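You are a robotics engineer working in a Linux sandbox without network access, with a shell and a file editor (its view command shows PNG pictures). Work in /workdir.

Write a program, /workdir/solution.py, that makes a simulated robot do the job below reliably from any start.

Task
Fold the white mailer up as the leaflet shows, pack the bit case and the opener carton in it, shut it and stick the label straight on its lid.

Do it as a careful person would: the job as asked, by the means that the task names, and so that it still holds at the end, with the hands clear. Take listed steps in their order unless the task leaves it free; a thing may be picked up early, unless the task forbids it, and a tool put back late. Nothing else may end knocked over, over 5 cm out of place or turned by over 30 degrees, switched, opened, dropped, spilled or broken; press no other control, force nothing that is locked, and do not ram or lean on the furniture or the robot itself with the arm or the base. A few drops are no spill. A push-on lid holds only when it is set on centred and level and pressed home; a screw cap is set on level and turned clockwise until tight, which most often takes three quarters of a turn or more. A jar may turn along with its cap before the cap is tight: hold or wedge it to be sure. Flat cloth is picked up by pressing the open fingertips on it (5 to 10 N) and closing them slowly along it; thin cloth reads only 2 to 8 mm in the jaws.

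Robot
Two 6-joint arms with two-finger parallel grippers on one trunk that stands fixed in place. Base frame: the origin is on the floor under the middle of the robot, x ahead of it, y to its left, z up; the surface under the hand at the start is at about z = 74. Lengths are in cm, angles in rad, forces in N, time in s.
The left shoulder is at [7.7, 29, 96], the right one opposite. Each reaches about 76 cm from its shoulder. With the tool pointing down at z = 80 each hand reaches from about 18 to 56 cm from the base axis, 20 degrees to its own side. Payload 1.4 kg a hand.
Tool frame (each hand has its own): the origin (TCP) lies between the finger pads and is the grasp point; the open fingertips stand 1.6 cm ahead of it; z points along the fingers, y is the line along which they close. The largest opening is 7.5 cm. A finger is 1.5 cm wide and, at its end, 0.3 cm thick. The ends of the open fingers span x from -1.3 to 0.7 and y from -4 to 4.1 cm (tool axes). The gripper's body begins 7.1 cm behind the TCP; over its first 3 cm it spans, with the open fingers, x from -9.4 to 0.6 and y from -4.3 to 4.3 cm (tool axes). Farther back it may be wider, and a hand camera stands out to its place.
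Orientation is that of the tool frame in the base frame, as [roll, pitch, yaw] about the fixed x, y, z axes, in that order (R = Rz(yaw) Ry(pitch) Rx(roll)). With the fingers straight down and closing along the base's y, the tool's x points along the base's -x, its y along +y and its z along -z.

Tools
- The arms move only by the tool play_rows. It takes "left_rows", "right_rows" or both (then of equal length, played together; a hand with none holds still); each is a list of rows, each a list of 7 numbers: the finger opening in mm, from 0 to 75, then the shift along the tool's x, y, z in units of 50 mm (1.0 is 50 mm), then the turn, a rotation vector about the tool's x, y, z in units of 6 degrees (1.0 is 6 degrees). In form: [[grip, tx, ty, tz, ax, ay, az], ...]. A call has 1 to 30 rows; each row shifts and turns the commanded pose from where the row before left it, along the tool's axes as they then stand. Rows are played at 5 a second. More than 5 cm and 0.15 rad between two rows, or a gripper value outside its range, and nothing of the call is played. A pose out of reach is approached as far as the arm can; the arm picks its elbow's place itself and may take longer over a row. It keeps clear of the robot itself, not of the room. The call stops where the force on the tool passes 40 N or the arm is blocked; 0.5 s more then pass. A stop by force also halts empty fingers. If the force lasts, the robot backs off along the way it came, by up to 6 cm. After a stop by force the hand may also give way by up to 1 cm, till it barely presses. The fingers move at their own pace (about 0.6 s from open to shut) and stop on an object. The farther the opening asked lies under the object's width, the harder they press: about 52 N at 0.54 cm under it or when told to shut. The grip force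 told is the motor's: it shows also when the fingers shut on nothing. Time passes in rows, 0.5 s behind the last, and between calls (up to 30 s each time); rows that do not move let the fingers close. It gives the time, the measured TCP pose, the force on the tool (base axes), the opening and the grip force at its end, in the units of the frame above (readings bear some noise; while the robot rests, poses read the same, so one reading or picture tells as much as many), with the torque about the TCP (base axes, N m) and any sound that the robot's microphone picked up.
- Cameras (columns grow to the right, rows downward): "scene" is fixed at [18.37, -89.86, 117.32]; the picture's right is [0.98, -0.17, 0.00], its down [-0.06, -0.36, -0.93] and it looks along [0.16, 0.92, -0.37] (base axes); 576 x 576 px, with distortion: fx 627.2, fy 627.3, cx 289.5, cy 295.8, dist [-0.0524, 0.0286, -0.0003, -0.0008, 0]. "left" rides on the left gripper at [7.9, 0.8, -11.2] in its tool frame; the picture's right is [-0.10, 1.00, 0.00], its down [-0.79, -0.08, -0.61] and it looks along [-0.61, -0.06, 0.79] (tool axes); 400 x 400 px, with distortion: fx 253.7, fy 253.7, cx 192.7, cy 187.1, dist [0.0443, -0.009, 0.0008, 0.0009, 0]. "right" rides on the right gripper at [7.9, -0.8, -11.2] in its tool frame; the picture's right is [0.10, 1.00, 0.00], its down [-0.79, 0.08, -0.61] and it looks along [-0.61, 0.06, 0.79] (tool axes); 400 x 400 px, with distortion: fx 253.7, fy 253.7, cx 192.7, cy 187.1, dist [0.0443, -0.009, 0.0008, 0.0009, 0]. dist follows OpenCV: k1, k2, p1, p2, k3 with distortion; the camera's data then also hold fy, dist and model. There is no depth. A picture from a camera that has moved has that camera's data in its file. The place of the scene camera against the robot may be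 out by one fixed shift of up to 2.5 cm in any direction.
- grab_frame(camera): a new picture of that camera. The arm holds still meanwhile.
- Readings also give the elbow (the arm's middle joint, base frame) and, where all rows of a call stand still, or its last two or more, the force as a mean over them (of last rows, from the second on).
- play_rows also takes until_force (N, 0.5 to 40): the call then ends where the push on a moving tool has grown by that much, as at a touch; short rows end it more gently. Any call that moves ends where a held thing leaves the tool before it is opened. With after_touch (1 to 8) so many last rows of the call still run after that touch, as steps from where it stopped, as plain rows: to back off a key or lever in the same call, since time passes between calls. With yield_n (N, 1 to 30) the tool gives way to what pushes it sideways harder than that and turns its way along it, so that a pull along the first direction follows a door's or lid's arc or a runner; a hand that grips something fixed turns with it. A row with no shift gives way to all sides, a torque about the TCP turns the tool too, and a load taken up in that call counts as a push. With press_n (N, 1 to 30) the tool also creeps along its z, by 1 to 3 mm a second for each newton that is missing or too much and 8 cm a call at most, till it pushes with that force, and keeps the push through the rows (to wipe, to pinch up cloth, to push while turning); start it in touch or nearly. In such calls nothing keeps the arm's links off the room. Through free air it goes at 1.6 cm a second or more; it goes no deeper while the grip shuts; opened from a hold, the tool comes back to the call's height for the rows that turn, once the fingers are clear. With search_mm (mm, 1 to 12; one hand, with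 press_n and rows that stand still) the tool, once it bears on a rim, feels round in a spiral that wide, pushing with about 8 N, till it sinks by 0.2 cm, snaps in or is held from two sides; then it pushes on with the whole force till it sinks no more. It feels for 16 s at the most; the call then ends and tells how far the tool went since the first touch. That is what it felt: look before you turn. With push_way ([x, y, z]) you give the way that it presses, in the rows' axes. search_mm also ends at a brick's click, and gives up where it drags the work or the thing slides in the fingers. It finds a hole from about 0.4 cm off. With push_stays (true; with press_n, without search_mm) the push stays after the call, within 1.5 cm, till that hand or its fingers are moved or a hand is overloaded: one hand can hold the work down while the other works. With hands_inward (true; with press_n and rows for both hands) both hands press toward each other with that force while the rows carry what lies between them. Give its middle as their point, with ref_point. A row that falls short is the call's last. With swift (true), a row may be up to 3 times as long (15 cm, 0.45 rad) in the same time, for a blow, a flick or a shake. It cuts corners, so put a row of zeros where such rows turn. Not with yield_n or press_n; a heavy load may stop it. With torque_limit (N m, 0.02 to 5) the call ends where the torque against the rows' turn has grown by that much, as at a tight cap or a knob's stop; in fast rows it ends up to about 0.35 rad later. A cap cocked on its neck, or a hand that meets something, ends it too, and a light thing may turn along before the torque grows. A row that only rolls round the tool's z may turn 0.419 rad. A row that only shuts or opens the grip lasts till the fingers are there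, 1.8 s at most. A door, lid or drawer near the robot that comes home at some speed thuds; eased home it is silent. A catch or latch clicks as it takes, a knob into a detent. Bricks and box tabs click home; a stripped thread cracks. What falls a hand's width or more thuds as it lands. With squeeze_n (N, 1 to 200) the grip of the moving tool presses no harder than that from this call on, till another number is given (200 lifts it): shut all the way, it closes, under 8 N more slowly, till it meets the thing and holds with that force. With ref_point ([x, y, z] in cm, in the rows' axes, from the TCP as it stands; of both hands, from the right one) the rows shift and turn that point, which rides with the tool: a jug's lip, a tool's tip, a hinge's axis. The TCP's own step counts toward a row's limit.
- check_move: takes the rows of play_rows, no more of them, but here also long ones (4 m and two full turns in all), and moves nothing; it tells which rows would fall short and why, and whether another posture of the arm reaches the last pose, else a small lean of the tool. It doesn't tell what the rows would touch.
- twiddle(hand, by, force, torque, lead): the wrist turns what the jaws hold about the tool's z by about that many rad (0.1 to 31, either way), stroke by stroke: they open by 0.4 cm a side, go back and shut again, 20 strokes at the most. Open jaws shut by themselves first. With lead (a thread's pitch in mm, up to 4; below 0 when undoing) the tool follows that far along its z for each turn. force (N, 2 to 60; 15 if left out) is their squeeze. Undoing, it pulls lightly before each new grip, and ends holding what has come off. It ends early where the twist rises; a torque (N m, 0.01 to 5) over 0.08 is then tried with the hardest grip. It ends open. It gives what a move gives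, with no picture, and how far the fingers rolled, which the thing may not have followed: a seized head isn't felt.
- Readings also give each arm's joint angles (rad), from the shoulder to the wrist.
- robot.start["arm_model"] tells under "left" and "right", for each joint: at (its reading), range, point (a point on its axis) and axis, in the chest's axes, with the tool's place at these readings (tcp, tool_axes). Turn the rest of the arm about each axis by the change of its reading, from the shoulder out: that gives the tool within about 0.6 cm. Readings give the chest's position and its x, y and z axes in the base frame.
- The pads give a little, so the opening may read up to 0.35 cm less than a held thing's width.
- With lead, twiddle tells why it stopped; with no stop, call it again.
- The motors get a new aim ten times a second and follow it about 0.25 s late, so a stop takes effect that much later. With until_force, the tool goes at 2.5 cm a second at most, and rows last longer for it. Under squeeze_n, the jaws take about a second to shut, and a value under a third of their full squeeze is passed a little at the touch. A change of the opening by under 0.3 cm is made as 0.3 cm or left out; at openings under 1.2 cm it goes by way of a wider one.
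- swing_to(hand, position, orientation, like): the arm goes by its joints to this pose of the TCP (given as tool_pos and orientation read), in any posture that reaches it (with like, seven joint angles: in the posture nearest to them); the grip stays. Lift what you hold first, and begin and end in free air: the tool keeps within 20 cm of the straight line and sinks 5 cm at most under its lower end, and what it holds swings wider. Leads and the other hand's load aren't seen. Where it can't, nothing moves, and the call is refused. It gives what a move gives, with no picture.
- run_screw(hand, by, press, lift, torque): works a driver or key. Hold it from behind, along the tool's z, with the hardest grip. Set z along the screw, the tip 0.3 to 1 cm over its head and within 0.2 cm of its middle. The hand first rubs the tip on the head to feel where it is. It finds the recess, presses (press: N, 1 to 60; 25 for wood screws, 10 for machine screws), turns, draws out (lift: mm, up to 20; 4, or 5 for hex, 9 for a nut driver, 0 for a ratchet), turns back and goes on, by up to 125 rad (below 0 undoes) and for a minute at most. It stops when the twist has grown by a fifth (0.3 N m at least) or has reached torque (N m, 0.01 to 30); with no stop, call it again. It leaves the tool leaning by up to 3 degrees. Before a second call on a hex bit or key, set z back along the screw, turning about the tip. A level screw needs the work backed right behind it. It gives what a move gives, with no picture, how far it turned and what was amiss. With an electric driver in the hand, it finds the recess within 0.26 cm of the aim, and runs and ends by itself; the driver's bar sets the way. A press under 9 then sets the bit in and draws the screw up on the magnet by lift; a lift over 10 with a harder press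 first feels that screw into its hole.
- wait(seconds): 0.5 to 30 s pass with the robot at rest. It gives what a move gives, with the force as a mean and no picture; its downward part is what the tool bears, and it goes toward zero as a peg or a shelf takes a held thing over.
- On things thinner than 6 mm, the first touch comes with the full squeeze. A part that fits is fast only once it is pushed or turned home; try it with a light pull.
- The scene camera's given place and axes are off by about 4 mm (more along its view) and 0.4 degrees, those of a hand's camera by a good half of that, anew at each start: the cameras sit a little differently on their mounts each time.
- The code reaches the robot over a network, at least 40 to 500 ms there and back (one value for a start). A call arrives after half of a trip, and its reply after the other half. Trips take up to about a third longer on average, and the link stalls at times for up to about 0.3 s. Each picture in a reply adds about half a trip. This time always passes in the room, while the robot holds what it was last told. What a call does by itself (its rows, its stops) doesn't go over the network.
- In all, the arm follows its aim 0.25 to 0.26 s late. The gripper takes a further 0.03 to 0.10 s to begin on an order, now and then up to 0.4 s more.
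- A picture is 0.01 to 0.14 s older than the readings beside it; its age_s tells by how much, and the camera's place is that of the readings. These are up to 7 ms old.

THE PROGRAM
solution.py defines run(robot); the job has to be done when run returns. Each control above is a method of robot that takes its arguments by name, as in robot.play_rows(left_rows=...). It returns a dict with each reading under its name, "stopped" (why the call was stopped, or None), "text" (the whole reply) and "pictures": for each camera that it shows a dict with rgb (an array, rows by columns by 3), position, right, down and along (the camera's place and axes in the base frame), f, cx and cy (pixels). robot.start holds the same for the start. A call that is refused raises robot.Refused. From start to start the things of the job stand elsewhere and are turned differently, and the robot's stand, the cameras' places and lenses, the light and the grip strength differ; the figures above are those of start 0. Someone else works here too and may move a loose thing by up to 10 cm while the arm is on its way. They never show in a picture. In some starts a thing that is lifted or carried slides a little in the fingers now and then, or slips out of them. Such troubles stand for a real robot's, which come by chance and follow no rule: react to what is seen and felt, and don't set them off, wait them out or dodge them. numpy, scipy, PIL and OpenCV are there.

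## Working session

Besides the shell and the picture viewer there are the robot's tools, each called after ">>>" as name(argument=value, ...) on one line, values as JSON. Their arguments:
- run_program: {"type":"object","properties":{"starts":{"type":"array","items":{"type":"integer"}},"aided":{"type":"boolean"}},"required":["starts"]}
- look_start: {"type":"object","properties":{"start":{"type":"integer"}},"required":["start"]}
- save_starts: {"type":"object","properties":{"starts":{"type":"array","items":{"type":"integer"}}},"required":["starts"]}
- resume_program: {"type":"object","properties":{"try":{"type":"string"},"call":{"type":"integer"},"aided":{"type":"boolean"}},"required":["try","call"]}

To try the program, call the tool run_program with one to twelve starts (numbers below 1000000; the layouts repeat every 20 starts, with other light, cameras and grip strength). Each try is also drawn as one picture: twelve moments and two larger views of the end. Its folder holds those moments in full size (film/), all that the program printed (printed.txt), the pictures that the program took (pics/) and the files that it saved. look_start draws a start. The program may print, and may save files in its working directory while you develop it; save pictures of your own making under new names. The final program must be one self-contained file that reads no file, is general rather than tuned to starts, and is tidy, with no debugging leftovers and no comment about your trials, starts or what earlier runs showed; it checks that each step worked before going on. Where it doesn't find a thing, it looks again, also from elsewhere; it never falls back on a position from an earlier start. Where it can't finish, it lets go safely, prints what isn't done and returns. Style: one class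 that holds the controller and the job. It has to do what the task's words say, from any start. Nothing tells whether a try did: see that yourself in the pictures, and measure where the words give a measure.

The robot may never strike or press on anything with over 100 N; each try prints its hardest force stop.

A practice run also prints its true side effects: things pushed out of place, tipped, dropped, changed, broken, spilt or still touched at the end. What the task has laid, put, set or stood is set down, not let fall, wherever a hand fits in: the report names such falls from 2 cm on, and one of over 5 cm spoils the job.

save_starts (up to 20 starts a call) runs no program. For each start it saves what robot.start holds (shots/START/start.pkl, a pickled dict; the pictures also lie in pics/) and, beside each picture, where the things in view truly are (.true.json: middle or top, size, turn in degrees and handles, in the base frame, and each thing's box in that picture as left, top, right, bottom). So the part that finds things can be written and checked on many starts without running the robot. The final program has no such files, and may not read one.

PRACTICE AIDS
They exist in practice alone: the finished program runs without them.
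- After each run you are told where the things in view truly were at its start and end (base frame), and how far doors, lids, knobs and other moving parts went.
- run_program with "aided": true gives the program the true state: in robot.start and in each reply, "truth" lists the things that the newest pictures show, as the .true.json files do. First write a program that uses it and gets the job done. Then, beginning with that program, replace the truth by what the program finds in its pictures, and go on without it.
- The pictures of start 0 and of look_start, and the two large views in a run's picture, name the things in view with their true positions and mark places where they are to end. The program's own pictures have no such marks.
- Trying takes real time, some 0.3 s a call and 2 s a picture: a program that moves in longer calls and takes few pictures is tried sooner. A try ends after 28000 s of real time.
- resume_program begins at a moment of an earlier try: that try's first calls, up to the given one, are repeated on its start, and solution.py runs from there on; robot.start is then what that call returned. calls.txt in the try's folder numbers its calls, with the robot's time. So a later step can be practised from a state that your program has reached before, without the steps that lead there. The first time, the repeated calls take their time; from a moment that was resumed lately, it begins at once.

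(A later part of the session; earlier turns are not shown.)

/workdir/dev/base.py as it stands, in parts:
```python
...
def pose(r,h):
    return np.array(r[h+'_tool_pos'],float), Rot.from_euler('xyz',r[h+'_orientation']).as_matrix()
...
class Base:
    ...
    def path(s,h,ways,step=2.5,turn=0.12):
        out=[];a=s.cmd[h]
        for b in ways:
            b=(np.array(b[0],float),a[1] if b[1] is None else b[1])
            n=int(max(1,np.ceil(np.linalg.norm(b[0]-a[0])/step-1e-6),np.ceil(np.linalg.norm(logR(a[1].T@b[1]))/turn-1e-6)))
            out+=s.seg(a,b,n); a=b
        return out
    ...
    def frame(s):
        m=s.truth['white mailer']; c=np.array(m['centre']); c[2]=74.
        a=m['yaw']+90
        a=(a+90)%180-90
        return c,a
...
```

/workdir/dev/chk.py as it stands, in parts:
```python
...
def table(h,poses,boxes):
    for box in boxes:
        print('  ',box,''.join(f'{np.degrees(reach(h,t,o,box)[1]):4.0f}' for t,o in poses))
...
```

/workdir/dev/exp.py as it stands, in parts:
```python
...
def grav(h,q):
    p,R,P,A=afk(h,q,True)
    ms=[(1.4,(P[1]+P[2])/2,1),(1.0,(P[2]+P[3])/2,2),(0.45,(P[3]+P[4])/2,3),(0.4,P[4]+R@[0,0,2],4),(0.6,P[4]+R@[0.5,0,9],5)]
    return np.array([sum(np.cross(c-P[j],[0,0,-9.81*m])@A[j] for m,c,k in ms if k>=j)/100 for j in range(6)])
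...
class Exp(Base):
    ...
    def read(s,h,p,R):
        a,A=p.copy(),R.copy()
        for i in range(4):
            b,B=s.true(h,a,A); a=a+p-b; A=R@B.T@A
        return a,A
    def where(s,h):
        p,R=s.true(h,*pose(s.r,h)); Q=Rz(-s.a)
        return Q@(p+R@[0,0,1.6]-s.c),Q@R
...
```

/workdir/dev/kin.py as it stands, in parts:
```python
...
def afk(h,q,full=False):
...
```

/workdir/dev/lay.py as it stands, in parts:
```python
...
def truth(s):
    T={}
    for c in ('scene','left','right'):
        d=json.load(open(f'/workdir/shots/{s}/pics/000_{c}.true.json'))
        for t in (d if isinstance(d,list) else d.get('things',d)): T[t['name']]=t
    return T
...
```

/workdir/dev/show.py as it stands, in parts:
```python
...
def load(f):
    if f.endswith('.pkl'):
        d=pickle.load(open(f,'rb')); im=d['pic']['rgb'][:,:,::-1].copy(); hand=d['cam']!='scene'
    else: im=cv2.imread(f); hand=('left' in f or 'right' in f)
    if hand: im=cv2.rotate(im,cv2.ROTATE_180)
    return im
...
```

View /workdir/tmp/a.png

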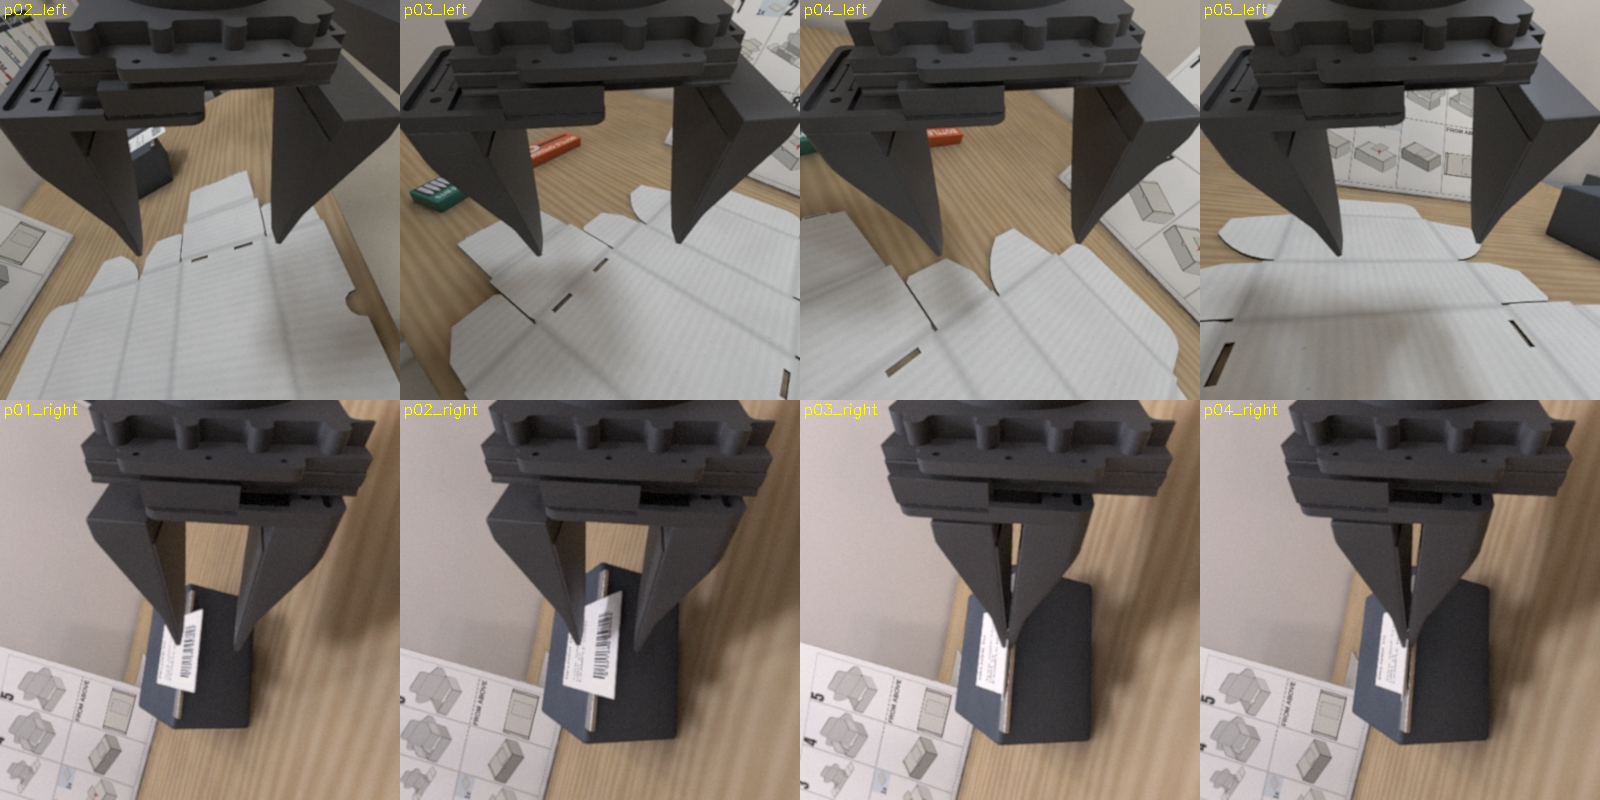

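```bash
mkdir -p /workdir/src && cd /workdir/src && cat > 1_geometry.py <<'E'
"""Fold a roll-end mailer, pack it, shut it and label it, with two arms.

Lengths are in cm and angles in degrees; joint angles and rotation vectors are in rad.
A frame is (x, y, yaw) on the table top. The box frame lies under the middle of the mailer's floor,
with X towards the lid and Y to the left.
A way is a fingertip pose: (position, tool axes) or (position, tool axes, force to exert).
"""
import itertools

import cv2
import numpy as np
from scipy.ndimage import map_coordinates
from scipy.optimize import least_squares
from scipy.spatial.transform import Rotation

LEFT, RIGHT = HANDS = ('left', 'right')
SIDE = {LEFT: 1, RIGHT: -1}
OTHER = {LEFT: RIGHT, RIGHT: LEFT}
TABLE = 74.0
ORIGIN = np.zeros(3)
EX, EY, EZ = np.eye(3)


# ---------------------------------------------------------------- rotations and frames

def vec(*values):
    return np.array(values, float)


def sin(angle):
    return np.sin(np.radians(angle))


def cos(angle):
    return np.cos(np.radians(angle))


def rotation(vector):
    return cv2.Rodrigues(np.array(vector, float))[0]


def rotation_vector(matrix):
    return Rotation.from_matrix(matrix).as_rotvec()


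def rot_x(angle):
    return rotation(EX * np.radians(angle))


def rot_y(angle):
    return rotation(EY * np.radians(angle))


def rot_z(angle):
    return rotation(EZ * np.radians(angle))


def wrap(angle, period=360):
    return (angle + period / 2) % period - period / 2


def to_base(frame, points):
    return np.asarray(points, float) @ rot_z(frame[2]).T + (frame[0], frame[1], TABLE)


def to_frame(frame, points):
    return (np.asarray(points, float) - (frame[0], frame[1], TABLE)) @ rot_z(frame[2])


def way_to_base(frame, way):
    turn = rot_z(frame[2])
    return to_base(frame, way[0]), turn @ way[1], turn @ (way[2] if len(way) > 2 else ORIGIN)


def blend(a, b, part):
    """The pose, with its force if it has one, that lies the given part of the way from a to b."""
    axes = a[1] @ rotation(part * rotation_vector(a[1].T @ b[1]))
    return (a[0] + part * (b[0] - a[0]), axes, *(f + part * (g - f) for f, g in zip(a[2:], b[2:])))


def gap(a, b):
    """Distance and turn (rad) between two poses."""
    return np.linalg.norm(b[0] - a[0]), np.linalg.norm(rotation_vector(a[1].T @ b[1]))


# ---------------------------------------------------------------- the arms

DOWN = np.diag([-1.0, 1.0, -1.0])
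TIP = vec(0, 0, 1.6)
WRIST_TO_TCP = vec(4.405, 0, 16.63)
JOINT_RANGE = np.array([[-2.583, 3.019], [-1.536, 2.059], [0.035, 3.054],
                        [-1.536, 1.536], [0.035, 3.107], [-2.059, 2.059]])
JOINT_STIFFNESS = vec(200, 300, 250, 30, 15, 15)    # N m / rad
LINK_MASS = vec(1.4, 1.0, 0.45, 0.4, 0.6)           # kg
# Spread of an arm's errors: joint zeros, camera shift and turn, sag per N m, base shift and turn.
ERROR_SPREAD = np.r_[np.radians([1, 1, 1, 3, 3, 3]), [0.2] * 3, [0.004] * 3,
                     [0.002] * 3, [0.02] * 3, [1.0] * 3, [0.012] * 3]


def shoulder(hand):
    return vec(6, 30 * SIDE[hand], 96)


def forward(hand, q):
    """TCP, tool axes, and a point and the direction of each joint's axis."""
    side = SIDE[hand]
    swing = rotation(-side * q[0] * EZ)
    upper = swing @ rotation(q[1] * EY)
    lower = swing @ rotation((q[1] + q[2] - np.pi / 2) * EY)
    link = swing @ rotation((q[1] + q[2] + q[3] - np.pi) * EY)
    wrist = link @ rotation(side * (q[4] - np.pi / 2) * EX)
    axes = wrist @ rotation(side * q[5] * EZ) @ DOWN
    points = np.cumsum([shoulder(hand), 2 * swing[:, 0], 26.4 * upper[:, 2], lower @ (24.5, 0, 6),
                        -7.4 * link[:, 2], ORIGIN], axis=0)
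    directions = np.array([-side * EZ, *[swing[:, 1]] * 3, side * link[:, 0], side * wrist[:, 2]])
    return points[5] + axes @ WRIST_TO_TCP, axes, points, directions


def inverse(hand, tcp, axes):
    """Joint angles for a pose, and how far they stay from the nearest limit (negative: out of reach)."""
    side = SIDE[hand]
    wrist = tcp - axes @ WRIST_TO_TCP - shoulder(hand)
    swing = np.arctan2(wrist[1], wrist[0])
    m = rotation(-swing * EZ) @ axes @ DOWN
    pitch = np.arctan2(m[0, 2], m[2, 2])
    out = np.hypot(wrist[0], wrist[1]) - 2 + 7.4 * np.sin(pitch)
    up = wrist[2] + 7.4 * np.cos(pitch)
    upper, lower = 26.4, np.hypot(24.5, 6)
    stretch = (out ** 2 + up ** 2 - upper ** 2 - lower ** 2) / (2 * upper * lower)
    bend = np.arccos(np.clip(stretch, -1, 1))
    lift = np.arctan2(out, up) - np.arctan2(lower * np.sin(bend), upper + lower * np.cos(bend))
    elbow = bend - np.arctan2(24.5, 6) + np.pi / 2
    q = vec(-side * swing, lift, elbow, pitch - lift - elbow + np.pi,
            np.pi / 2 - side * np.arcsin(np.clip(m[1, 2], -1, 1)), side * np.arctan2(m[1, 0], m[1, 1]))
    slack = min((q - JOINT_RANGE[:, 0]).min(), (JOINT_RANGE[:, 1] - q).min(), bend - 0.25 - max(stretch - 1, 0))
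    return q, slack


def gravity_torques(hand, q):
    _, axes, points, directions = forward(hand, q)
    centres = np.vstack([(points[1:4] + points[2:5]) / 2, points[4] + [axes @ (0, 0, 2), axes @ (0.5, 0, 9)]])
    levers = np.cross(centres[None] - points[:, None], -0.0981 * EZ)
    carried = np.arange(1, 6)[None] >= np.arange(6)[:, None]
    return (np.einsum('jlk,jk->jl', levers, directions) * carried) @ LINK_MASS


def true_pose(hand, q, torques, errors):
    """Where the TCP really is at these joint readings."""
    tcp, axes = forward(hand, q + errors[:6] + errors[12:18] * torques)[:2]
    pivot, lean = vec(35, 0, TABLE), rotation(errors[21:24])
    return lean @ (tcp - pivot) + pivot + errors[18:21], lean @ axes


# ---------------------------------------------------------------- the mailer

CARD = 0.26
FLOOR_X, WALL, LID = 5.4, 6.32, 10.43


def mailer_panels():
    """For each panel of the flat blank: its parent, a point and the direction of its crease, its outline."""
    def whole(half):
        return np.array(half + [(x, -y) for x, y in half[::-1]])

    panels = {
        'floor': (None, None, None, whole([(-5.4, 9.33), (5.4, 9.33)])),
        'front': ('floor', vec(-5.4, 0, 0), EY, whole([(-11.6, 9), (-5.4, 9)])),
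        'back': ('floor', vec(5.4, 0, 0), -EY, whole([(5.4, 9), (11.72, 9)])),
        'lid': ('back', vec(11.72, 0, 0), -EY, whole([(11.72, 8.15), (22.15, 8.15)])),
        'tuck': ('lid', vec(22.15, 0, 0), -EY,
                 whole([(22.15, 7.75), (25.6, 7.75), (26.7, 7.45), (27.55, 6.6), (27.85, 5.5)]))}
    flaps = {
        'front ear': ('front', [(-11.45, 9), (-11.35, 11.3), (-9.95, 13.75), (-6.1, 13.75), (-5.75, 13.4),
                                (-5.75, 9)]),
        'back ear': ('back', [(5.75, 9), (5.75, 13.4), (6.1, 13.75), (9.95, 13.75), (11.4, 11.4), (11.55, 9)]),
        'wing': ('lid', [(12.05, 8.15), (12.05, 9), (12.35, 9.9), (13.1, 11), (14.4, 12.2), (16.5, 13.5),
                         (19.6, 13.5), (21.55, 8.15)]),
        'outer': ('floor', [(-5.55, 9.33), (-5.55, 15.65), (5.55, 15.65), (5.55, 9.33)]),
        'top': ('{} outer', [(-5.2, 15.65), (-5.2, 16.32), (5.2, 16.32), (5.2, 15.65)]),
        'inner': ('{} top', [(-5.2, 16.32), (-4.85, 22.25), (4.85, 22.25), (5.2, 16.32)])}
    for hand, side in SIDE.items():
        for name, (parent, outline) in flaps.items():
            panels[f'{hand} {name}'] = (parent.format(hand), vec(0, side * outline[0][1], 0), side * EX,
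                                        np.array(outline)[::side] * (1, side))
    return panels


PANELS = mailer_panels()


def panel_poses(folds):
    """For each panel, the turn and shift that take it from the flat blank to the given folds."""
    poses = {'floor': (np.eye(3), ORIGIN)}
    for name, (parent, point, direction, _) in PANELS.items():
        if parent:
            turn, shift = poses[parent]
            fold, crease = rotation(direction * np.radians(folds.get(name, 0))), point + EZ * CARD / 2
            poses[name] = turn @ fold, turn @ (crease - fold @ crease) + shift
    return poses


# ---------------------------------------------------------------- ways round the mailer

def tool(yaw=0, pitch=0, roll=0):
    """Fingers down, then rolled towards +y, pitched towards +x and turned about the vertical."""
    return rot_z(yaw) @ rot_y(-pitch) @ rot_x(roll) @ DOWN


def sided(hand, point, yaw=0, pitch=0, roll=0):
    """A way that is given for the left hand, mirrored if it is for the right."""
    side = SIDE[hand]
    return vec(*point) * (1, side, 1), tool(side * yaw, pitch, side * roll)


def shifted(way, x=0, y=0, z=0):
    return (way[0] + vec(x, y, z), *way[1:])


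def pushing(way, force):
    return way[0], way[1], -force * EZ


def by_finger(way, finger, grip):
    """The way that puts the inner face of one finger (+1 or -1 along the tool's y) at this way's point."""
    return (way[0] - way[1][:, 1] * finger * grip / 20, *way[1:])


def slope(angle):
    """Direction that rises from +X by this angle; slope(angle + 90) is a panel's inside."""
    return vec(cos(angle), 0, sin(angle))


def lid_crease(back):
    return vec(FLOOR_X, 0, CARD / 2) + WALL * slope(back)


def lid_lift(angle, grip=75):
    """The left hand's lower finger under the lid, which rises in line with the back wall."""
    radius, y, pitch, tilt = (np.interp(angle, [0, 15, 30, 45, 60, 75], values) for values in (
        [11.6, 11.5, 11.5, 11.8, 12.3, 12.5], [10.3, 9, 8, 7, 6.6, 6.5],
        [112, 105, 92, 78, 60, 45], [-22, -18, -14, -10, -4, 0]))
    point = vec(FLOOR_X, y, CARD / 2) + radius * slope(angle)
    return by_finger((point, rot_y(90 - angle) @ tool(-90, pitch) @ rot_x(tilt)), 1, grip)


def lid_pinch(back, lid, force=0):
    """The left hand's pinch on the lid; both angles are taken from the table."""
    return pushing((lid_crease(back) + 6.2 * slope(lid) + 6.5 * EY, rot_y(90 - lid) @ tool(-90, 45)), force)


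def back_push(angle, force=0, off=0.5):
    """The right fingertips on the outside of the back wall."""
    point = vec(FLOOR_X, -2.5, CARD / 2) + 5.2 * slope(angle) - off * slope(angle + 90)
    return point, tool(90, 22, 12), force * vec(-0.25, 0, -0.97)


def front_push(angle, force=0, radius=5.0):
    """The right fingertips on the outside of the front wall."""
    point = vec(-FLOOR_X, -5.5, CARD / 2) + radius * slope(180 - angle) + 0.5 * slope(270 - angle)
    axes = tool(90, np.interp(angle, [25, 110], [25, 32]), np.interp(angle, [25, 80, 150], [-36, -20, -10]))
    return point, axes, force * vec(0.28, 0, -0.96)


def front_pinch(angle, force=0, radius=3.2, pitch=35, y=-4.5):
    """The right hand's pinch on the front wall."""
    point = vec(-FLOOR_X, y, CARD / 2) + radius * slope(180 - angle)
    return pushing((point, rot_y(angle - 90) @ tool(90, pitch)), force)


def side_pinch(hand, z=3.0, force=0, y=9.0, roll=0):
    """A pinch from above on the hand's own double side wall."""
    return pushing((vec(-1, SIDE[hand] * y, z), rot_x(SIDE[hand] * roll) @ tool(0, 33)), force)


def ear_point(hand, wall, angle, upright):
    """A point just outside the end of an ear of the 'front' or 'back' wall."""
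    ear = f'{hand} {wall} ear'
    turn, shift = panel_poses({wall: upright, ear: angle})[ear]
    return turn @ (7.4 if wall == 'back' else -7.4, SIDE[hand] * 12.6, -0.6) + shift


def flap_push(hand, y, z, pitch, roll, grip=0, x=-1.5):
    """The finger nearer to the box under or against the long side flap."""
    return by_finger(sided(hand, (x, y + 0.3, z), 0, pitch, roll), -SIDE[hand], grip)


def astride(hand, inner, outer):
    """The way and the grip that put the fingertips at these (y, z) on both sides of a side wall."""
    span, middle = np.subtract(outer, inner), np.add(inner, outer) / 2
    roll = np.degrees(np.arctan2(span[1], span[0]))
    return side_pinch(hand, middle[1], y=middle[0], roll=roll), 10 * np.hypot(*span)


def tuck_pinch(back, lid, tuck, radius=2.2, y=-3.5):
    """The right hand's pinch on the tuck flap."""
    point = lid_crease(back) + LID * slope(lid) + radius * slope(lid + tuck) + y * EY
    return point, rot_y(90 - lid - tuck) @ tool(90, 46)


def wing_pinch(hand, back, lid, wing, depth=1.8, aside=0, along=5.3):
    """A pinch on the hand's own lid wing."""
    side = SIDE[hand]
    point = lid_crease(back) + along * slope(lid) + depth * sin(wing) * slope(lid + 90)
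    point[1] = side * (8.15 + aside + depth * cos(wing))
    return point, rot_y(-lid) @ rot_x(side * (wing - 90)) @ tool(0, -3)


def wing_clamp(hand, back, lid, y, over, grip=None):
    """The way and the grip with one finger behind the lid and one on its wing, `over` above the lid."""
    side, skew = SIDE[hand], np.interp(lid, [80, 115], [12, 0])
    if grip is None:
        grip = 10 * ((8.15 - y) * sin(skew) + (over + 0.2) * cos(skew))
    finger = lid_crease(back) + 4.8 * slope(lid) + over * slope(lid + 90) + side * y * EY
    across = cos(skew) * slope(lid + 90) - side * sin(skew) * EY
    return (finger - grip / 20 * across, rot_y(90 - lid) @ rot_z(side * skew) @ tool(-90 * side, 73)), grip


def lid_push(back, lid, force=0, off=0.6):
    """The left fingertips on the outside of the lid."""
    point = lid_crease(back) + 8 * slope(lid) - off * slope(lid + 90) + 1.2 * EY
    return pushing((point, tool(-90, 45)), force)


def tuck_push(back, lid, tuck, radius=3.8):
    """The right fingertips on the outside of the tuck flap."""
    angle = lid + tuck
    off = np.interp(angle, [180, 250], [0.6, 0.45])
    point = lid_crease(back) + LID * slope(lid) + radius * slope(angle) - off * slope(angle + 90) - 1.2 * EY
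    return point, rot_y(-np.interp(angle, [190, 240], [0, 15])) @ tool(90, 45)


def label_axes(droop, skew):
    """Fingers along +X, closing up and down, then turned by skew and pointed down by droop."""
    return rot_y(droop) @ rot_z(skew) @ np.array([EY, EZ, EX]).T


E
cd /workdir && python3 - <<'E'
import sys; sys.path.insert(0,'dev')
exec(open('src/1_geometry.py').read())
import kin, exp, bm
rng=np.random.default_rng(0)
for h in HANDS:
    q=np.array([.5,.3,1.5,1.2,1.4,.3])+rng.normal(0,.2,6)
    a=forward(h,q); b=kin.afk(h,q,True); print([np.abs(x-y).max() for x,y in zip(a,b)], np.abs(inverse(h,*a[:2])[0]-q).max(), np.abs(gravity_torques(h,q)-exp.grav(h,q)).max(), gravity_torques(h,q))
import pickle
M=pickle.load(open('tmp/models.pkl','rb'))
for k,x in M.items(): print(k,np.round(x/ERROR_SPREAD,1))
for n,p in PANELS.items():
    P=p[3]; print(n, np.sign(np.cross(P,np.roll(P,-1,0)).sum()),end='; ')
E
rm -f log.txt
```

```text
[np.float64(1.7763568394002505e-15), np.float64(2.220446049250313e-16), np.float64(1.7763568394002505e-15), np.float64(1.1102230246251565e-16)] 4.440892098500626e-16 8.881784197001252e-16 [ 0.    7.01  4.81  0.    0.18 -0.01]
[np.float64(1.7763568394002505e-15), np.float64(1.1102230246251565e-16), np.float64(6.661338147750939e-16), np.float64(1.1102230246251565e-16)] 4.440892098500626e-16 1.7763568394002505e-15 [ 0.    9.13  5.29  0.47  0.17 -0.01]
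(0, 'left') [ 0.3  0.   1.2  0.3  0.6  0.4 -0.4  0.4  0.3 -0.2 -0.4 -0.2  0.   0.6 -0.1  0.4  0.5  0.   1.1 -0.3  0.5  0.2 -2.  -0.2]
(0, 'right') [-0.2 -0.5  0.   1.2 -0.  -0.7  1.3 -0.8 -1.8 -1.8 -0.8  0.1 -0.   0.6  0.7  0.6  1.2 -0.   1.6  0.3 -0.2 -0.2 -1.2  0.2]
(3, 'left') [ 0.5 -0.2  0.2 -0.3  0.6 -0.4 -1.3 -0.   0.6 -0.5 -1.5  0.  -0.   0.4  0.3  0.  -0.3 -0.   0.1 -0.3 -0.3  0.8 -1.3 -0. ]
(3, 'right') [ 0.1 -0.3  0.1  1.4  0.6 -0.4  1.7 -1.   0.1 -0.  -0.7  0.2 -0.   0.7 -0.4  0.6  0.5  0.   1.9  0.6 -0.4  0.  -1.7  0.2]
(11, 'left') [ 0.1 -0.8  0.9 -0.5  0.3 -0.4 -2.2  0.2  0.8 -0.2 -0.9 -0.1 -0.   0.3  0.5  0.1  0.   0.  -0.  -0.5 -0.2  0.7 -1.   0.1]
(11, 'right') [-0.2 -0.4  0.3  0.4 -0.4 -0.6 -1.   0.7  0.5  0.5 -0.4 -0.3 -0.   0.6  0.6  0.2  0.5  0.   1.1  0.1 -0.1 -0.3 -1.5  0.2]
floor -1.0; front -1.0; back -1.0; lid -1.0; tuck -1.0; left front ear -1.0; left back ear -1.0; left wing -1.0; left outer -1.0; left top -1.0; left inner -1.0; right front ear -1.0; right back ear -1.0; right wing -1.0; right outer -1.0; right top -1.0; right inner -1.0; <stdin>:12: DeprecationWarning: Arrays of 2-dimensional vectors are deprecated. Use arrays of 3-dimensional vectors instead. (deprecated in NumPy 2.0)
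```

```bash
cd /workdir/src && cat > 2_vision.py <<'E'
# ---------------------------------------------------------------- pictures
# A shot is a picture's dict with the camera's place ('eye', 'axes') and maps of 'hue' and 'light'.

def project(shot, points):
    local = (points - shot['eye']) @ shot['axes']
    depth = np.maximum(local[..., 2], 1e-3)
    x, y = np.clip(local[..., 0] / depth, -2, 2), np.clip(local[..., 1] / depth, -2, 2)
    k1, k2, p1, p2, k3 = shot['dist']
    r2 = x * x + y * y
    radial = 1 + r2 * (k1 + r2 * (k2 + r2 * k3))
    return np.stack([shot['f'] * (x * radial + 2 * p1 * x * y + p2 * (r2 + 2 * x * x)) + shot['cx'],
                     shot['fy'] * (y * radial + 2 * p2 * x * y + p1 * (r2 + 2 * y * y)) + shot['cy']], -1)


def top_view(shot, image, xs, ys, height):
    """The image laid on a level plane; rows follow xs and columns ys. Unseen places are 0."""
    points = np.stack([*np.meshgrid(xs, ys, indexing='ij'), np.full((len(xs), len(ys)), TABLE + height)], -1)
    pixels = project(shot, points).astype(np.float32)
    return cv2.remap(image.astype(np.float32), pixels[..., 0], pixels[..., 1], cv2.INTER_LINEAR)


def sample(image, pixels):
    return map_coordinates(image, [pixels[..., 1], pixels[..., 0]], order=1, cval=np.nan)


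def shades(rgb):
    """Blueness and brightness, both logarithmic. Card is bluer than the table's wood."""
    smooth = cv2.GaussianBlur(rgb.astype(np.float32), (0, 0), 0.7) + 2
    return np.log(smooth[..., 2] / smooth[..., 0]), np.log(smooth.mean(2))


def wood_hue(shot, hue):
    """The hue of the table top, or None if too little of the table is in view."""
    xs, ys = np.arange(25, 60, 0.5), np.arange(-45, 45, 0.5)
    lit = top_view(shot, shot['light'], xs, ys, 0) > np.log(45)
    hues = top_view(shot, hue, xs, ys, 0)[lit]
    if len(hues) < 1000:
        return None
    return float(np.median(hues[hues < np.percentile(hues, 10) + 0.2]))


def card_votes(shot):
    """+1 where the picture shows card, -1 where it shows wood."""
    wood = (np.abs(shot['hue']) < 0.2) & (shot['light'] > -0.9)
    return ((shot['hue'] > 0.28) & (shot['light'] > -0.15)).astype(np.float32) - wood


def match_blank(shots, guess, span, turn):
    """The frame near the guess in which the flat blank best covers the card seen, and the cm² that agree."""
    cell, half = 0.4, 32
    offsets = np.arange(-half - span, half + span, cell)
    votes = sum(top_view(shot, card_votes(shot), guess[0] + offsets, guess[1] + offsets, CARD) for shot in shots)
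    best = (-np.inf, None)
    for yaw in guess[2] + np.arange(-turn, turn + 1, 2.0):
        blank = np.zeros((round(2 * half / cell),) * 2, np.uint8)
        for *_, outline in PANELS.values():
            corners = (outline @ rot_z(yaw)[:2, :2].T + half) / cell
            cv2.fillPoly(blank, [np.round(corners[:, ::-1] * 8).astype(np.int32)], 1, shift=3)
        template = 2 * blank.astype(np.float32) - cv2.dilate(blank, np.ones((11, 11), np.uint8))
        scores = cv2.matchTemplate(np.clip(votes, -1, 1), template, cv2.TM_CCORR) * cell ** 2
        row, column = np.unravel_index(scores.argmax(), scores.shape)
        if scores[row, column] > best[0]:
            best = scores[row, column], vec(guess[0] + row * cell - span, guess[1] + column * cell - span, yaw)
    return best[1], best[0]


# ---------------------------------------------------------------- fitting the mailer's edges to pictures
# A state gives the box frame ('x', 'y', 'yaw') and the angle of each panel that is folded.

def borders(outline):
    """Start, direction, length and outward normal of each side of a clockwise outline."""
    sides = np.roll(outline, -1, 0) - outline
    lengths = np.linalg.norm(sides, axis=1)
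    directions = sides / lengths[:, None]
    return outline, directions, lengths, directions[:, ::-1] * (-1, 1)


def inside(outline, points):
    starts, _, _, normals = borders(outline)
    return (points @ normals.T <= (starts * normals).sum(1)).all(1)


def rim_samples():
    """Points along the panels' borders in the flat blank: place, outward normal, panel, cut edge or crease."""
    rows = []
    for index, (*_, outline) in enumerate(PANELS.values()):
        for start, direction, length, normal in zip(*borders(outline)):
            count = int(length / 0.55) if length > 1 else 0
            rows += [(*(start + direction * length * (i + 0.5) / count), *normal, index) for i in range(count)]
    rows = np.array([row for row in rows if row[0] > -11.5 or abs(row[1]) > 1.4])
    beyond = rows[:, :2] + 0.1 * rows[:, 2:4]
    cut = ~np.any([inside(outline, beyond) for *_, outline in PANELS.values()], axis=0)
    return (np.c_[rows[:, :2], np.full(len(rows), CARD / 2)], np.c_[rows[:, 2:4], np.zeros(len(rows))],
            rows[:, 4].astype(int), cut)


RIM_POINTS, RIM_NORMALS, RIM_PANEL, RIM_CUT = rim_samples()


def frame_of(state):
    return vec(state['x'], state['y'], state['yaw'])


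def placed_panels(state):
    """Turns and shifts from the flat blank to the base frame, in the order of PANELS."""
    turn, poses = rot_z(state['yaw']), panel_poses(state).values()
    return np.array([turn @ pose[0] for pose in poses]), to_base(frame_of(state), [pose[1] for pose in poses])


def first_card(placed, eye, points):
    """How far along the line from the eye to each point the first panel is met (1 at the point)."""
    nearest = np.full(len(points), np.inf)
    for (*_, outline), turn, shift in zip(PANELS.values(), *placed):
        start, rays = (eye - shift) @ turn, (points - eye) @ turn
        part = (CARD / 2 - start[2]) / np.where(np.abs(rays[:, 2]) < 1e-9, 1e-9, rays[:, 2])
        met = (part > 0) & inside(outline, start[:2] + part[:, None] * rays[:, :2])
        nearest = np.where(met, np.minimum(nearest, part), nearest)
    return nearest


def visible_rim(state, shot):
    """The rim samples where the shot should show card ending: points, outward normals and panels."""
    placed = turns, shifts = placed_panels(state)
    turn = turns[RIM_PANEL]
    middles = np.einsum('nij,nj->ni', turn, RIM_POINTS) + shifts[RIM_PANEL]
    normals = np.einsum('nij,nj->ni', turn, RIM_NORMALS)
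    sights = shot['eye'] - middles
    distances = np.linalg.norm(sights, axis=1)
    sights /= distances[:, None]
    facing = (turn[:, :, 2] * sights).sum(1)
    points = middles + turn[:, :, 2] * np.sign(facing)[:, None] * CARD / 2
    across = normals - sights * (normals * sights).sum(1)[:, None]
    across /= np.linalg.norm(across, axis=1)[:, None]
    unhidden = first_card(placed, shot['eye'], points - 0.1 * across) > 1 - 0.15 / distances
    outermost = np.isinf(first_card(placed, shot['eye'], points + 0.4 * across))
    edge_shows = RIM_CUT & ((normals * sights).sum(1) * CARD * shot['f'] / distances > 0.8)
    keep = unhidden & (outermost | edge_shows) & (np.abs(facing) > 0.12)
    return points[keep], normals[keep], np.cross(turn[:, :, 2], normals)[keep], RIM_PANEL[keep]


def image_normals(shot, points, normals, tangents):
    """Pixels of the points, and the unit vectors that lead straight out over the edge in the picture."""
    pixels = project(shot, points)
    along = project(shot, points + 0.05 * tangents) - pixels
    out = along[:, ::-1] * (1, -1) / np.maximum(np.linalg.norm(along, axis=1), 1e-9)[:, None]
    return pixels, out * np.sign(((project(shot, points + 0.05 * normals) - pixels) * out).sum(1))[:, None]


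def find_edges(shot, pixels, out, reach):
    """How far out from each pixel card ends, within reach; NaN where no such edge is seen."""
    offsets = np.arange(-reach - 2, reach + 2.1, 0.25)
    along = out[:, ::-1] * (1, -1)
    lines = pixels[:, None, None] + offsets[:, None, None] * out[:, None, None] \
        + vec(-1, 0, 1)[:, None] * along[:, None, None]
    hue, light = sample(shot['hue'], lines).mean(2), sample(shot['light'], lines).mean(2)
    white = hue + 0.5 * light
    drop = white[:, 4:-12] - white[:, 12:-4]
    card = (hue[:, :-16] > 0.2) & (light[:, :-16] > -0.5)
    ends = (hue[:, :-16] - np.minimum(hue[:, 12:-4], hue[:, 16:]) > 0.1) & (light[:, 16:] > -1.2)
    peaks = (drop >= np.roll(drop, 1, 1)) & (drop > np.roll(drop, -1, 1)) & (drop > 0.1)
    peaks[:, [0, -1]] = False
    merit = np.where(card & ends & peaks, np.minimum(drop, 0.3) * (1 - 0.5 * np.abs(offsets[8:-8]) / reach), 0)
    return np.where(merit.max(1) > 0, offsets[8:-8][merit.argmax(1)], np.nan)


def levers(state, names, points, panels):
    """How each point moves per unit of each named value of the state."""
    turns, shifts = placed_panels(state)
    order = list(PANELS)
    moves = []
    for name in names:
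        if name in ('x', 'y'):
            moves.append(np.tile(EX if name == 'x' else EY, (len(points), 1)))
        elif name == 'yaw':
            moves.append(np.radians(np.cross(EZ, points - to_base(frame_of(state), ORIGIN))))
        else:
            index, (_, point, direction, _) = order.index(name), PANELS[name]
            carried = np.isin(panels, [order.index(panel) for panel in borne_by(name)])
            crease = turns[index] @ point + shifts[index]
            moves.append(np.radians(np.cross(turns[index] @ direction, points - crease)) * carried[:, None])
    return np.reshape(moves, (len(names), len(points), 3))


def borne_by(name):
    return [name] + [panel for child in PANELS if PANELS[child][0] == name for panel in borne_by(child)]


def fit_edges(shots, state, prior, spreads, camera_spread, reaches):
    """Adjust the values named in spreads, and the shots' cameras, till the mailer's rim lies on the edges seen.

    Returns the state, its covariance (the named values, then shift and turn of each camera)
    and, for each sample that found an edge, how many pixels it is left off by.
    """
    state, names = dict(state), list(spreads)
    sigma = np.r_[[spreads[name] for name in names], np.tile(np.repeat(camera_spread, 3), len(shots))]
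    moved = np.r_[[state[name] - prior[name] for name in names], np.zeros(6 * len(shots))]
    for reach in reaches:
        slopes, misses = [], []
        for number, shot in enumerate(shots):
            points, normals, tangents, panels = visible_rim(state, shot)
            pixels, out = image_normals(shot, points, normals, tangents)
            miss = find_edges(shot, pixels, out, reach)
            found = np.isfinite(miss)
            points, pixels, out = points[found], pixels[found], out[found]
            gradient = np.stack([((project(shot, points + 0.01 * axis) - pixels) * out).sum(1) / 0.01
                                 for axis in np.eye(3)], 1)
            block, first = np.zeros((len(points), len(sigma))), len(names) + 6 * number
            block[:, :len(names)] = (levers(state, names, points, panels[found]) * gradient).sum(2).T
            block[:, first:first + 6] = np.c_[-gradient, np.cross(gradient, points - shot['eye'])]
            slopes.append(block)
            misses.append(miss[found])
        slopes, misses, step = np.vstack(slopes), np.concatenate(misses), np.zeros(len(sigma))
        for _ in range(5):
            weights = 1 / (1 + ((misses - slopes @ step) / max(0.6, reach / 4)) ** 2)
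            normal = slopes.T @ (slopes * weights[:, None]) + np.diag(sigma ** -2)
            step = np.linalg.solve(normal, slopes.T @ (weights * misses) - moved / sigma ** 2)
        moved += step
        for name, change in zip(names, step):
            state[name] += change
        for shot, change in zip(shots, step[len(names):].reshape(-1, 6)):
            shot['eye'], shot['axes'] = shot['eye'] + change[:3], rotation(change[3:]) @ shot['axes']
    return state, np.linalg.inv(normal), misses - slopes @ step


def flat_state(frame):
    return dict(dict.fromkeys(PANELS, 0.0), x=frame[0], y=frame[1], yaw=frame[2])


def locate_camera(shot, guess):
    """The camera's place and axes in the flat blank's frame, and their covariance; None if the fit is poor."""
    frame, _ = match_blank([shot], guess, 12, 12)
    shot = dict(shot, eye=to_frame(frame, shot['eye']) + TABLE * EZ, axes=rot_z(-frame[2]) @ shot['axes'])
    state = flat_state(ORIGIN)
    _, covariance, misses = fit_edges([shot], state, state, {}, (3, 0.15), (12, 8, 5, 3, 2, 2))
    if (np.abs(misses) < 0.7).sum() < max(40, 0.7 * len(misses)):
        return None
    return shot['eye'] - TABLE * EZ, shot['axes'], covariance


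E
cd /workdir && cat > tmp/t_cal.py <<'E'
import pickle,glob,time,warnings
exec(open('/workdir/src/1_geometry.py').read()); exec(open('/workdir/src/2_vision.py').read())
np.set_printoptions(suppress=True,precision=2,linewidth=200)
def mkshot(P,wood=None):
    u,_,v=np.linalg.svd(np.array([P['right'],P['down'],P['along']]).T)
    s=dict(P,eye=np.array(P['position']),axes=u@v); hue,s['light']=shades(P['rgb'])
    w=wood_hue(s,hue); s['w']=w
    s['hue']=hue-(wood if wood is not None else (w or 0)); m=(np.abs(s['hue'])<0.12)&(s['light']>np.log(35)); s['light']=s['light']-np.median(s['light'][m]); return s
if __name__=='__main__':
  import sys; sys.path.insert(0,'/workdir/dev'); from lay import truth
  for s in range(20):
    st=pickle.load(open(f'/workdir/shots/{s}/start.pkl','rb')); m=truth(s)['white mailer']; t=time.time()
    S=[mkshot(P) for P in st['pictures'].values()]
    f,sc=match_blank(S,vec(35,-5,0),24,60)
    L=[locate_camera(x,f) for x in S]
    print(s,f-[*m['centre'][:2],wrap(m['yaw']+90,180)],round(sc),np.array([x['w'] or 9 for x in S]),[None if l is None else np.sqrt(np.diag(l[2]))[:3].max().round(2) for l in L],round(time.time()-t,1))
E
python3 tmp/t_cal.py | sed 's/np.float64//g'
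```

```text
0 [-0.2 -1.6 -1. ] 1385 [-0.35 -0.34 -0.38] [(0.15), (0.21), (0.27)] 0.4
1 [-0.2  1.5 -1. ] 1239 [-0.41 -0.37 -0.4 ] [(0.2), (0.3), (0.38)] 0.4
2 [-0.5 -1.6  3. ] 1263 [-0.36 -0.43 -0.4 ] [(2.0), (0.17), (0.24)] 0.4
3 [-0.7  1.4  0. ] 1307 [-0.38 -0.26 -0.41] [(0.27), (0.19), (0.29)] 0.4
4 [-0.5 -0.3 -1. ] 1327 [-0.49 -0.43 -0.49] [(0.15), (0.13), (0.32)] 0.4
5 [ 0.5  0.2 -1. ] 1266 [-0.4  -0.46 -0.38] [(0.14), (0.28), (0.33)] 0.4
6 [-1.1 -0.3 -1. ] 1237 [-0.33 -0.4  -0.23] [(0.17), (0.14), None] 0.4
7 [ 0.6 -0.2  0. ] 1223 [-0.45 -0.39 -0.39] [(0.16), (0.16), (0.25)] 0.4
8 [-0.7  1.4 -1. ] 1312 [-0.42 -0.47 -0.43] [(0.13), (0.22), (0.18)] 0.4
9 [0.7 1.1 2. ] 1394 [-0.44 -0.45 -0.46] [(0.24), (0.19), (0.11)] 0.4
10 [-0.  -0.9 -1. ] 1243 [-0.28 -0.39 -0.35] [(1.94), (0.25), (0.35)] 0.4
11 [2.4 1.5 1. ] 1138 [-0.44 -0.41 -0.46] [(0.59), (0.51), (0.17)] 0.4
12 [0.6 3.6 0. ] 1188 [-0.35 -0.38 -0.22] [(0.21), (0.16), (0.52)] 0.4
13 [ 0.3 -1.3  1. ] 1273 [-0.41 -0.42 -0.42] [(0.54), (0.29), (0.18)] 0.4
14 [-0.5 -0.8 -2. ] 1124 [-0.52 -0.46 -0.46] [(0.49), (0.23), (0.43)] 0.4
15 [ 0.2 -1.2 -1. ] 1261 [-0.48 -0.38 -0.5 ] [(0.16), (0.16), (0.17)] 0.4
16 [1.2 0.4 0. ] 1325 [-0.45 -0.5  -0.47] [(0.16), (0.26), (0.23)] 0.4
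17 [-0.2  1.1 -4. ] 1213 [-0.39 -0.45 -0.4 ] [(1.48), (0.25), (0.31)] 0.4
18 [-0.6  1.1 -2. ] 1346 [-0.33 -0.32 -0.35] [(0.16), (0.21), (0.3)] 0.4
19 [ 0.9 -0.3  3. ] 1264 [-0.33 -0.34 -0.37] [(1.37), (0.17), (0.12)] 0.4
```

```bash
cd /workdir && cat >> src/2_vision.py <<'E'
# ---------------------------------------------------------------- calibration

SCENE_SPREAD = np.r_[[1.5] * 3, [0.01] * 3]
POSE_SCATTER = np.diag(np.r_[[0.07] * 3, [0.003] * 3] ** 2)


def camera_pose(mount, errors):
    """Place and axes of a camera, from its mount as read with a picture and the errors of what carries it."""
    if mount['camera'] == 'scene':
        return mount['eye'] + errors[:3], rotation(errors[3:]) @ mount['axes']
    tcp, axes = true_pose(mount['camera'], mount['joints'], mount['torques'], errors)
    return tcp + axes @ (mount['eye'] + errors[6:9]), axes @ rotation(errors[9:12]) @ mount['axes']


def calibrate(sightings, errors, frames):
    """The errors of the arms and cameras, and the blank's frames, that best explain the sightings.

    A sighting is (mount, index of the frame, result of locate_camera). Also returns each one's misfit.
    """
    spreads = {LEFT: ERROR_SPREAD, RIGHT: ERROR_SPREAD, 'scene': SCENE_SPREAD}
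    sigma = np.concatenate(list(spreads.values()))
    cuts = np.cumsum([len(spread) for spread in spreads.values()])
    whiteners = [np.linalg.inv(np.linalg.cholesky(seen[2] + POSE_SCATTER)) for *_, seen in sightings]

    def unpack(x):
        return dict(zip(spreads, np.split(x[:cuts[-1]] * sigma, cuts))), x[cuts[-1]:].reshape(-1, 3)

    def misfits(x):
        errors, frames = unpack(x)
        rows = []
        for (mount, index, seen), whitener in zip(sightings, whiteners):
            eye, axes = camera_pose(mount, errors[mount['camera']])
            turn = rotation_vector(rot_z(-frames[index][2]) @ axes @ seen[1].T)
            rows.append(whitener @ np.r_[to_frame(frames[index], eye) - seen[0], turn])
        return np.array(rows)

    x = np.r_[np.concatenate([errors[camera] for camera in spreads]) / sigma, np.ravel(frames)]
    pull = np.diag(np.r_[np.ones(cuts[-1]), np.full(3 * len(frames), 1e-3)])
    centre = np.r_[np.zeros(cuts[-1]), np.ravel(frames)]
    for _ in range(3):
        start, base = x, misfits(x)
        slopes = np.stack([(misfits(x + 1e-3 * unit) - base) / 1e-3 for unit in np.eye(len(x))], -1)
        weights = np.ones(len(base))
        for _ in range(10):
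            weighted = (slopes * weights[:, None, None]).reshape(-1, len(x)).T
            x = start - np.linalg.solve(weighted @ slopes.reshape(-1, len(x)) + pull,
                                        weighted @ base.ravel() + pull @ (start - centre))
            misfit = np.linalg.norm(base + slopes @ (x - start), axis=1)
            weights = 1 / (1 + (misfit / 5) ** 2) ** 2
    return *unpack(x), misfit


E
cat > tmp/t_cal2.py <<'E'
import sys; sys.path.insert(0,'/workdir/tmp')
from t_cal import *
import t_cal
FR={0:(29.2,-3.4,8.6),3:(36.9,-8.0,-7.7),11:(37.8,2.7,2.8)}
out={}
for s,f in FR.items():
    S=[];bad=0
    for fn in sorted(glob.glob(f'/workdir/runs/004_start{s}/p*_*.pkl')):
        d=pickle.load(open(fn,'rb')); c=d['cam']; st=pickle.load(open(f'/workdir/shots/{s}/start.pkl','rb'))
        sh=mkshot(d['pic'],mkshot(st['pictures'][c])['w']); m=dict(camera=c,eye=sh['eye'],axes=sh['axes'])
        if c!='scene':
            p=np.array(d['r'][c+'_tool_pos']); R=Rotation.from_euler('xyz',d['r'][c+'_orientation']).as_matrix(); q=inverse(c,p,R)[0]
            m.update(eye=(sh['eye']-p)@R,axes=R.T@sh['axes'],joints=q,torques=gravity_torques(c,q))
        l=locate_camera(sh,vec(*f))
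        if l is None: bad+=1
        else: S.append((m,0,l))
    out[s]=S
    t=time.time(); E0={LEFT:np.zeros(24),RIGHT:np.zeros(24),'scene':np.zeros(6)}
    E,F,mis=calibrate(S,E0,[f]); print(s,len(S),bad,F-f,np.percentile(mis,[10,50,90,100]),round(time.time()-t,1))
    for h in HANDS: print('   ',np.round(E[h]/ERROR_SPREAD,1))
pickle.dump(out,open('/workdir/tmp/sight.pkl','wb'))
E
python3 tmp/t_cal2.py
```

```text
0 52 1 [[-1.17 -0.27  0.26]] [1.4  2.16 3.09 4.9 ] 1.3
    [ 0.4  0.   0.7  0.4  0.6  0.4  0.   0.5  1.2  0.2 -0.7 -0.2  0.   0.3  0.2  0.5  0.6 -0.2 -0.1 -0.4  0.3  0.6 -1.8 -0.1]
    [ 0.1  0.2 -0.1  1.1 -0.  -0.7  1.3 -0.6 -1.1 -1.7 -0.5  0.1  0.   0.4  0.5  0.7  1.5 -0.2  0.6 -0.1  0.2 -0.1 -1.4  0.3]
3 53 0 [[-0.96  0.01  0.31]] [1.21 2.03 3.25 4.9 ] 1.3
    [ 0.5 -0.5  0.3 -0.2  0.7 -0.4 -1.4  0.   2.  -0.3 -1.1 -0.   0.   0.5  0.1  0.3  0.5 -0.2 -0.9 -0.3 -0.1  0.5 -1.3  0.1]
    [ 0.3  0.  -0.1  1.3  0.6 -0.4  1.8 -0.5  1.3  0.4 -0.5  0.1  0.   0.3  0.6  0.6  1.  -0.2  1.   0.5  0.   0.  -1.4  0.4]
11 52 1 [[-0.34  0.23  0.53]] [1.28 1.95 3.1  3.88] 1.3
    [-0.1 -0.6  0.6 -0.4  0.3 -0.3 -1.7  0.5  1.8  0.2 -1.1 -0.1  0.   0.3  0.5  0.3  0.6 -0.1 -0.4 -0.3 -0.   0.5 -0.9  0.3]
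    [ 0.1  0.   0.   0.4 -0.4 -0.7 -0.8  0.7  2.   0.2 -0.1 -0.2  0.   0.3  0.4  0.5  1.1 -0.   0.8  0.1  0.1 -0.3 -1.4  0.3]
```

```bash
cd /workdir && cat > tmp/t_tip.py <<'E'
import sys; sys.path.insert(0,'/workdir/tmp')
from t_cal import *
ims=[]
for s in (0,3,11):
  st=pickle.load(open(f'/workdir/shots/{s}/start.pkl','rb')); row=[]
  for c in HANDS:
    sh=mkshot(st['pictures'][c]); p=np.array(st[c+'_tool_pos']); R=Rotation.from_euler('xyz',st[c+'_orientation']).as_matrix()
    for k in (1,-1):
        pts=np.array([(x,k*y,1.6) for x in (0.6,-0.6) for y in (3.75,4.05)]); uv=project(sh,pts@R.T+p); m=np.round(uv.mean(0)).astype(int)
        im=cv2.resize(sh['rgb'][m[1]-15:m[1]+30,m[0]-22:m[0]+23,::-1],None,fx=8,fy=8,interpolation=cv2.INTER_CUBIC)
        for u in uv: cv2.circle(im,tuple(np.round((u-m+(22,15)+0.5)*8).astype(int)),3,(0,0,255),-1)
        row.append(im)
  ims.append(np.hstack(row))
cv2.imwrite('/workdir/tmp/a.png',np.vstack(ims))
E
python3 tmp/t_tip.py
```

```text
(no output)
```

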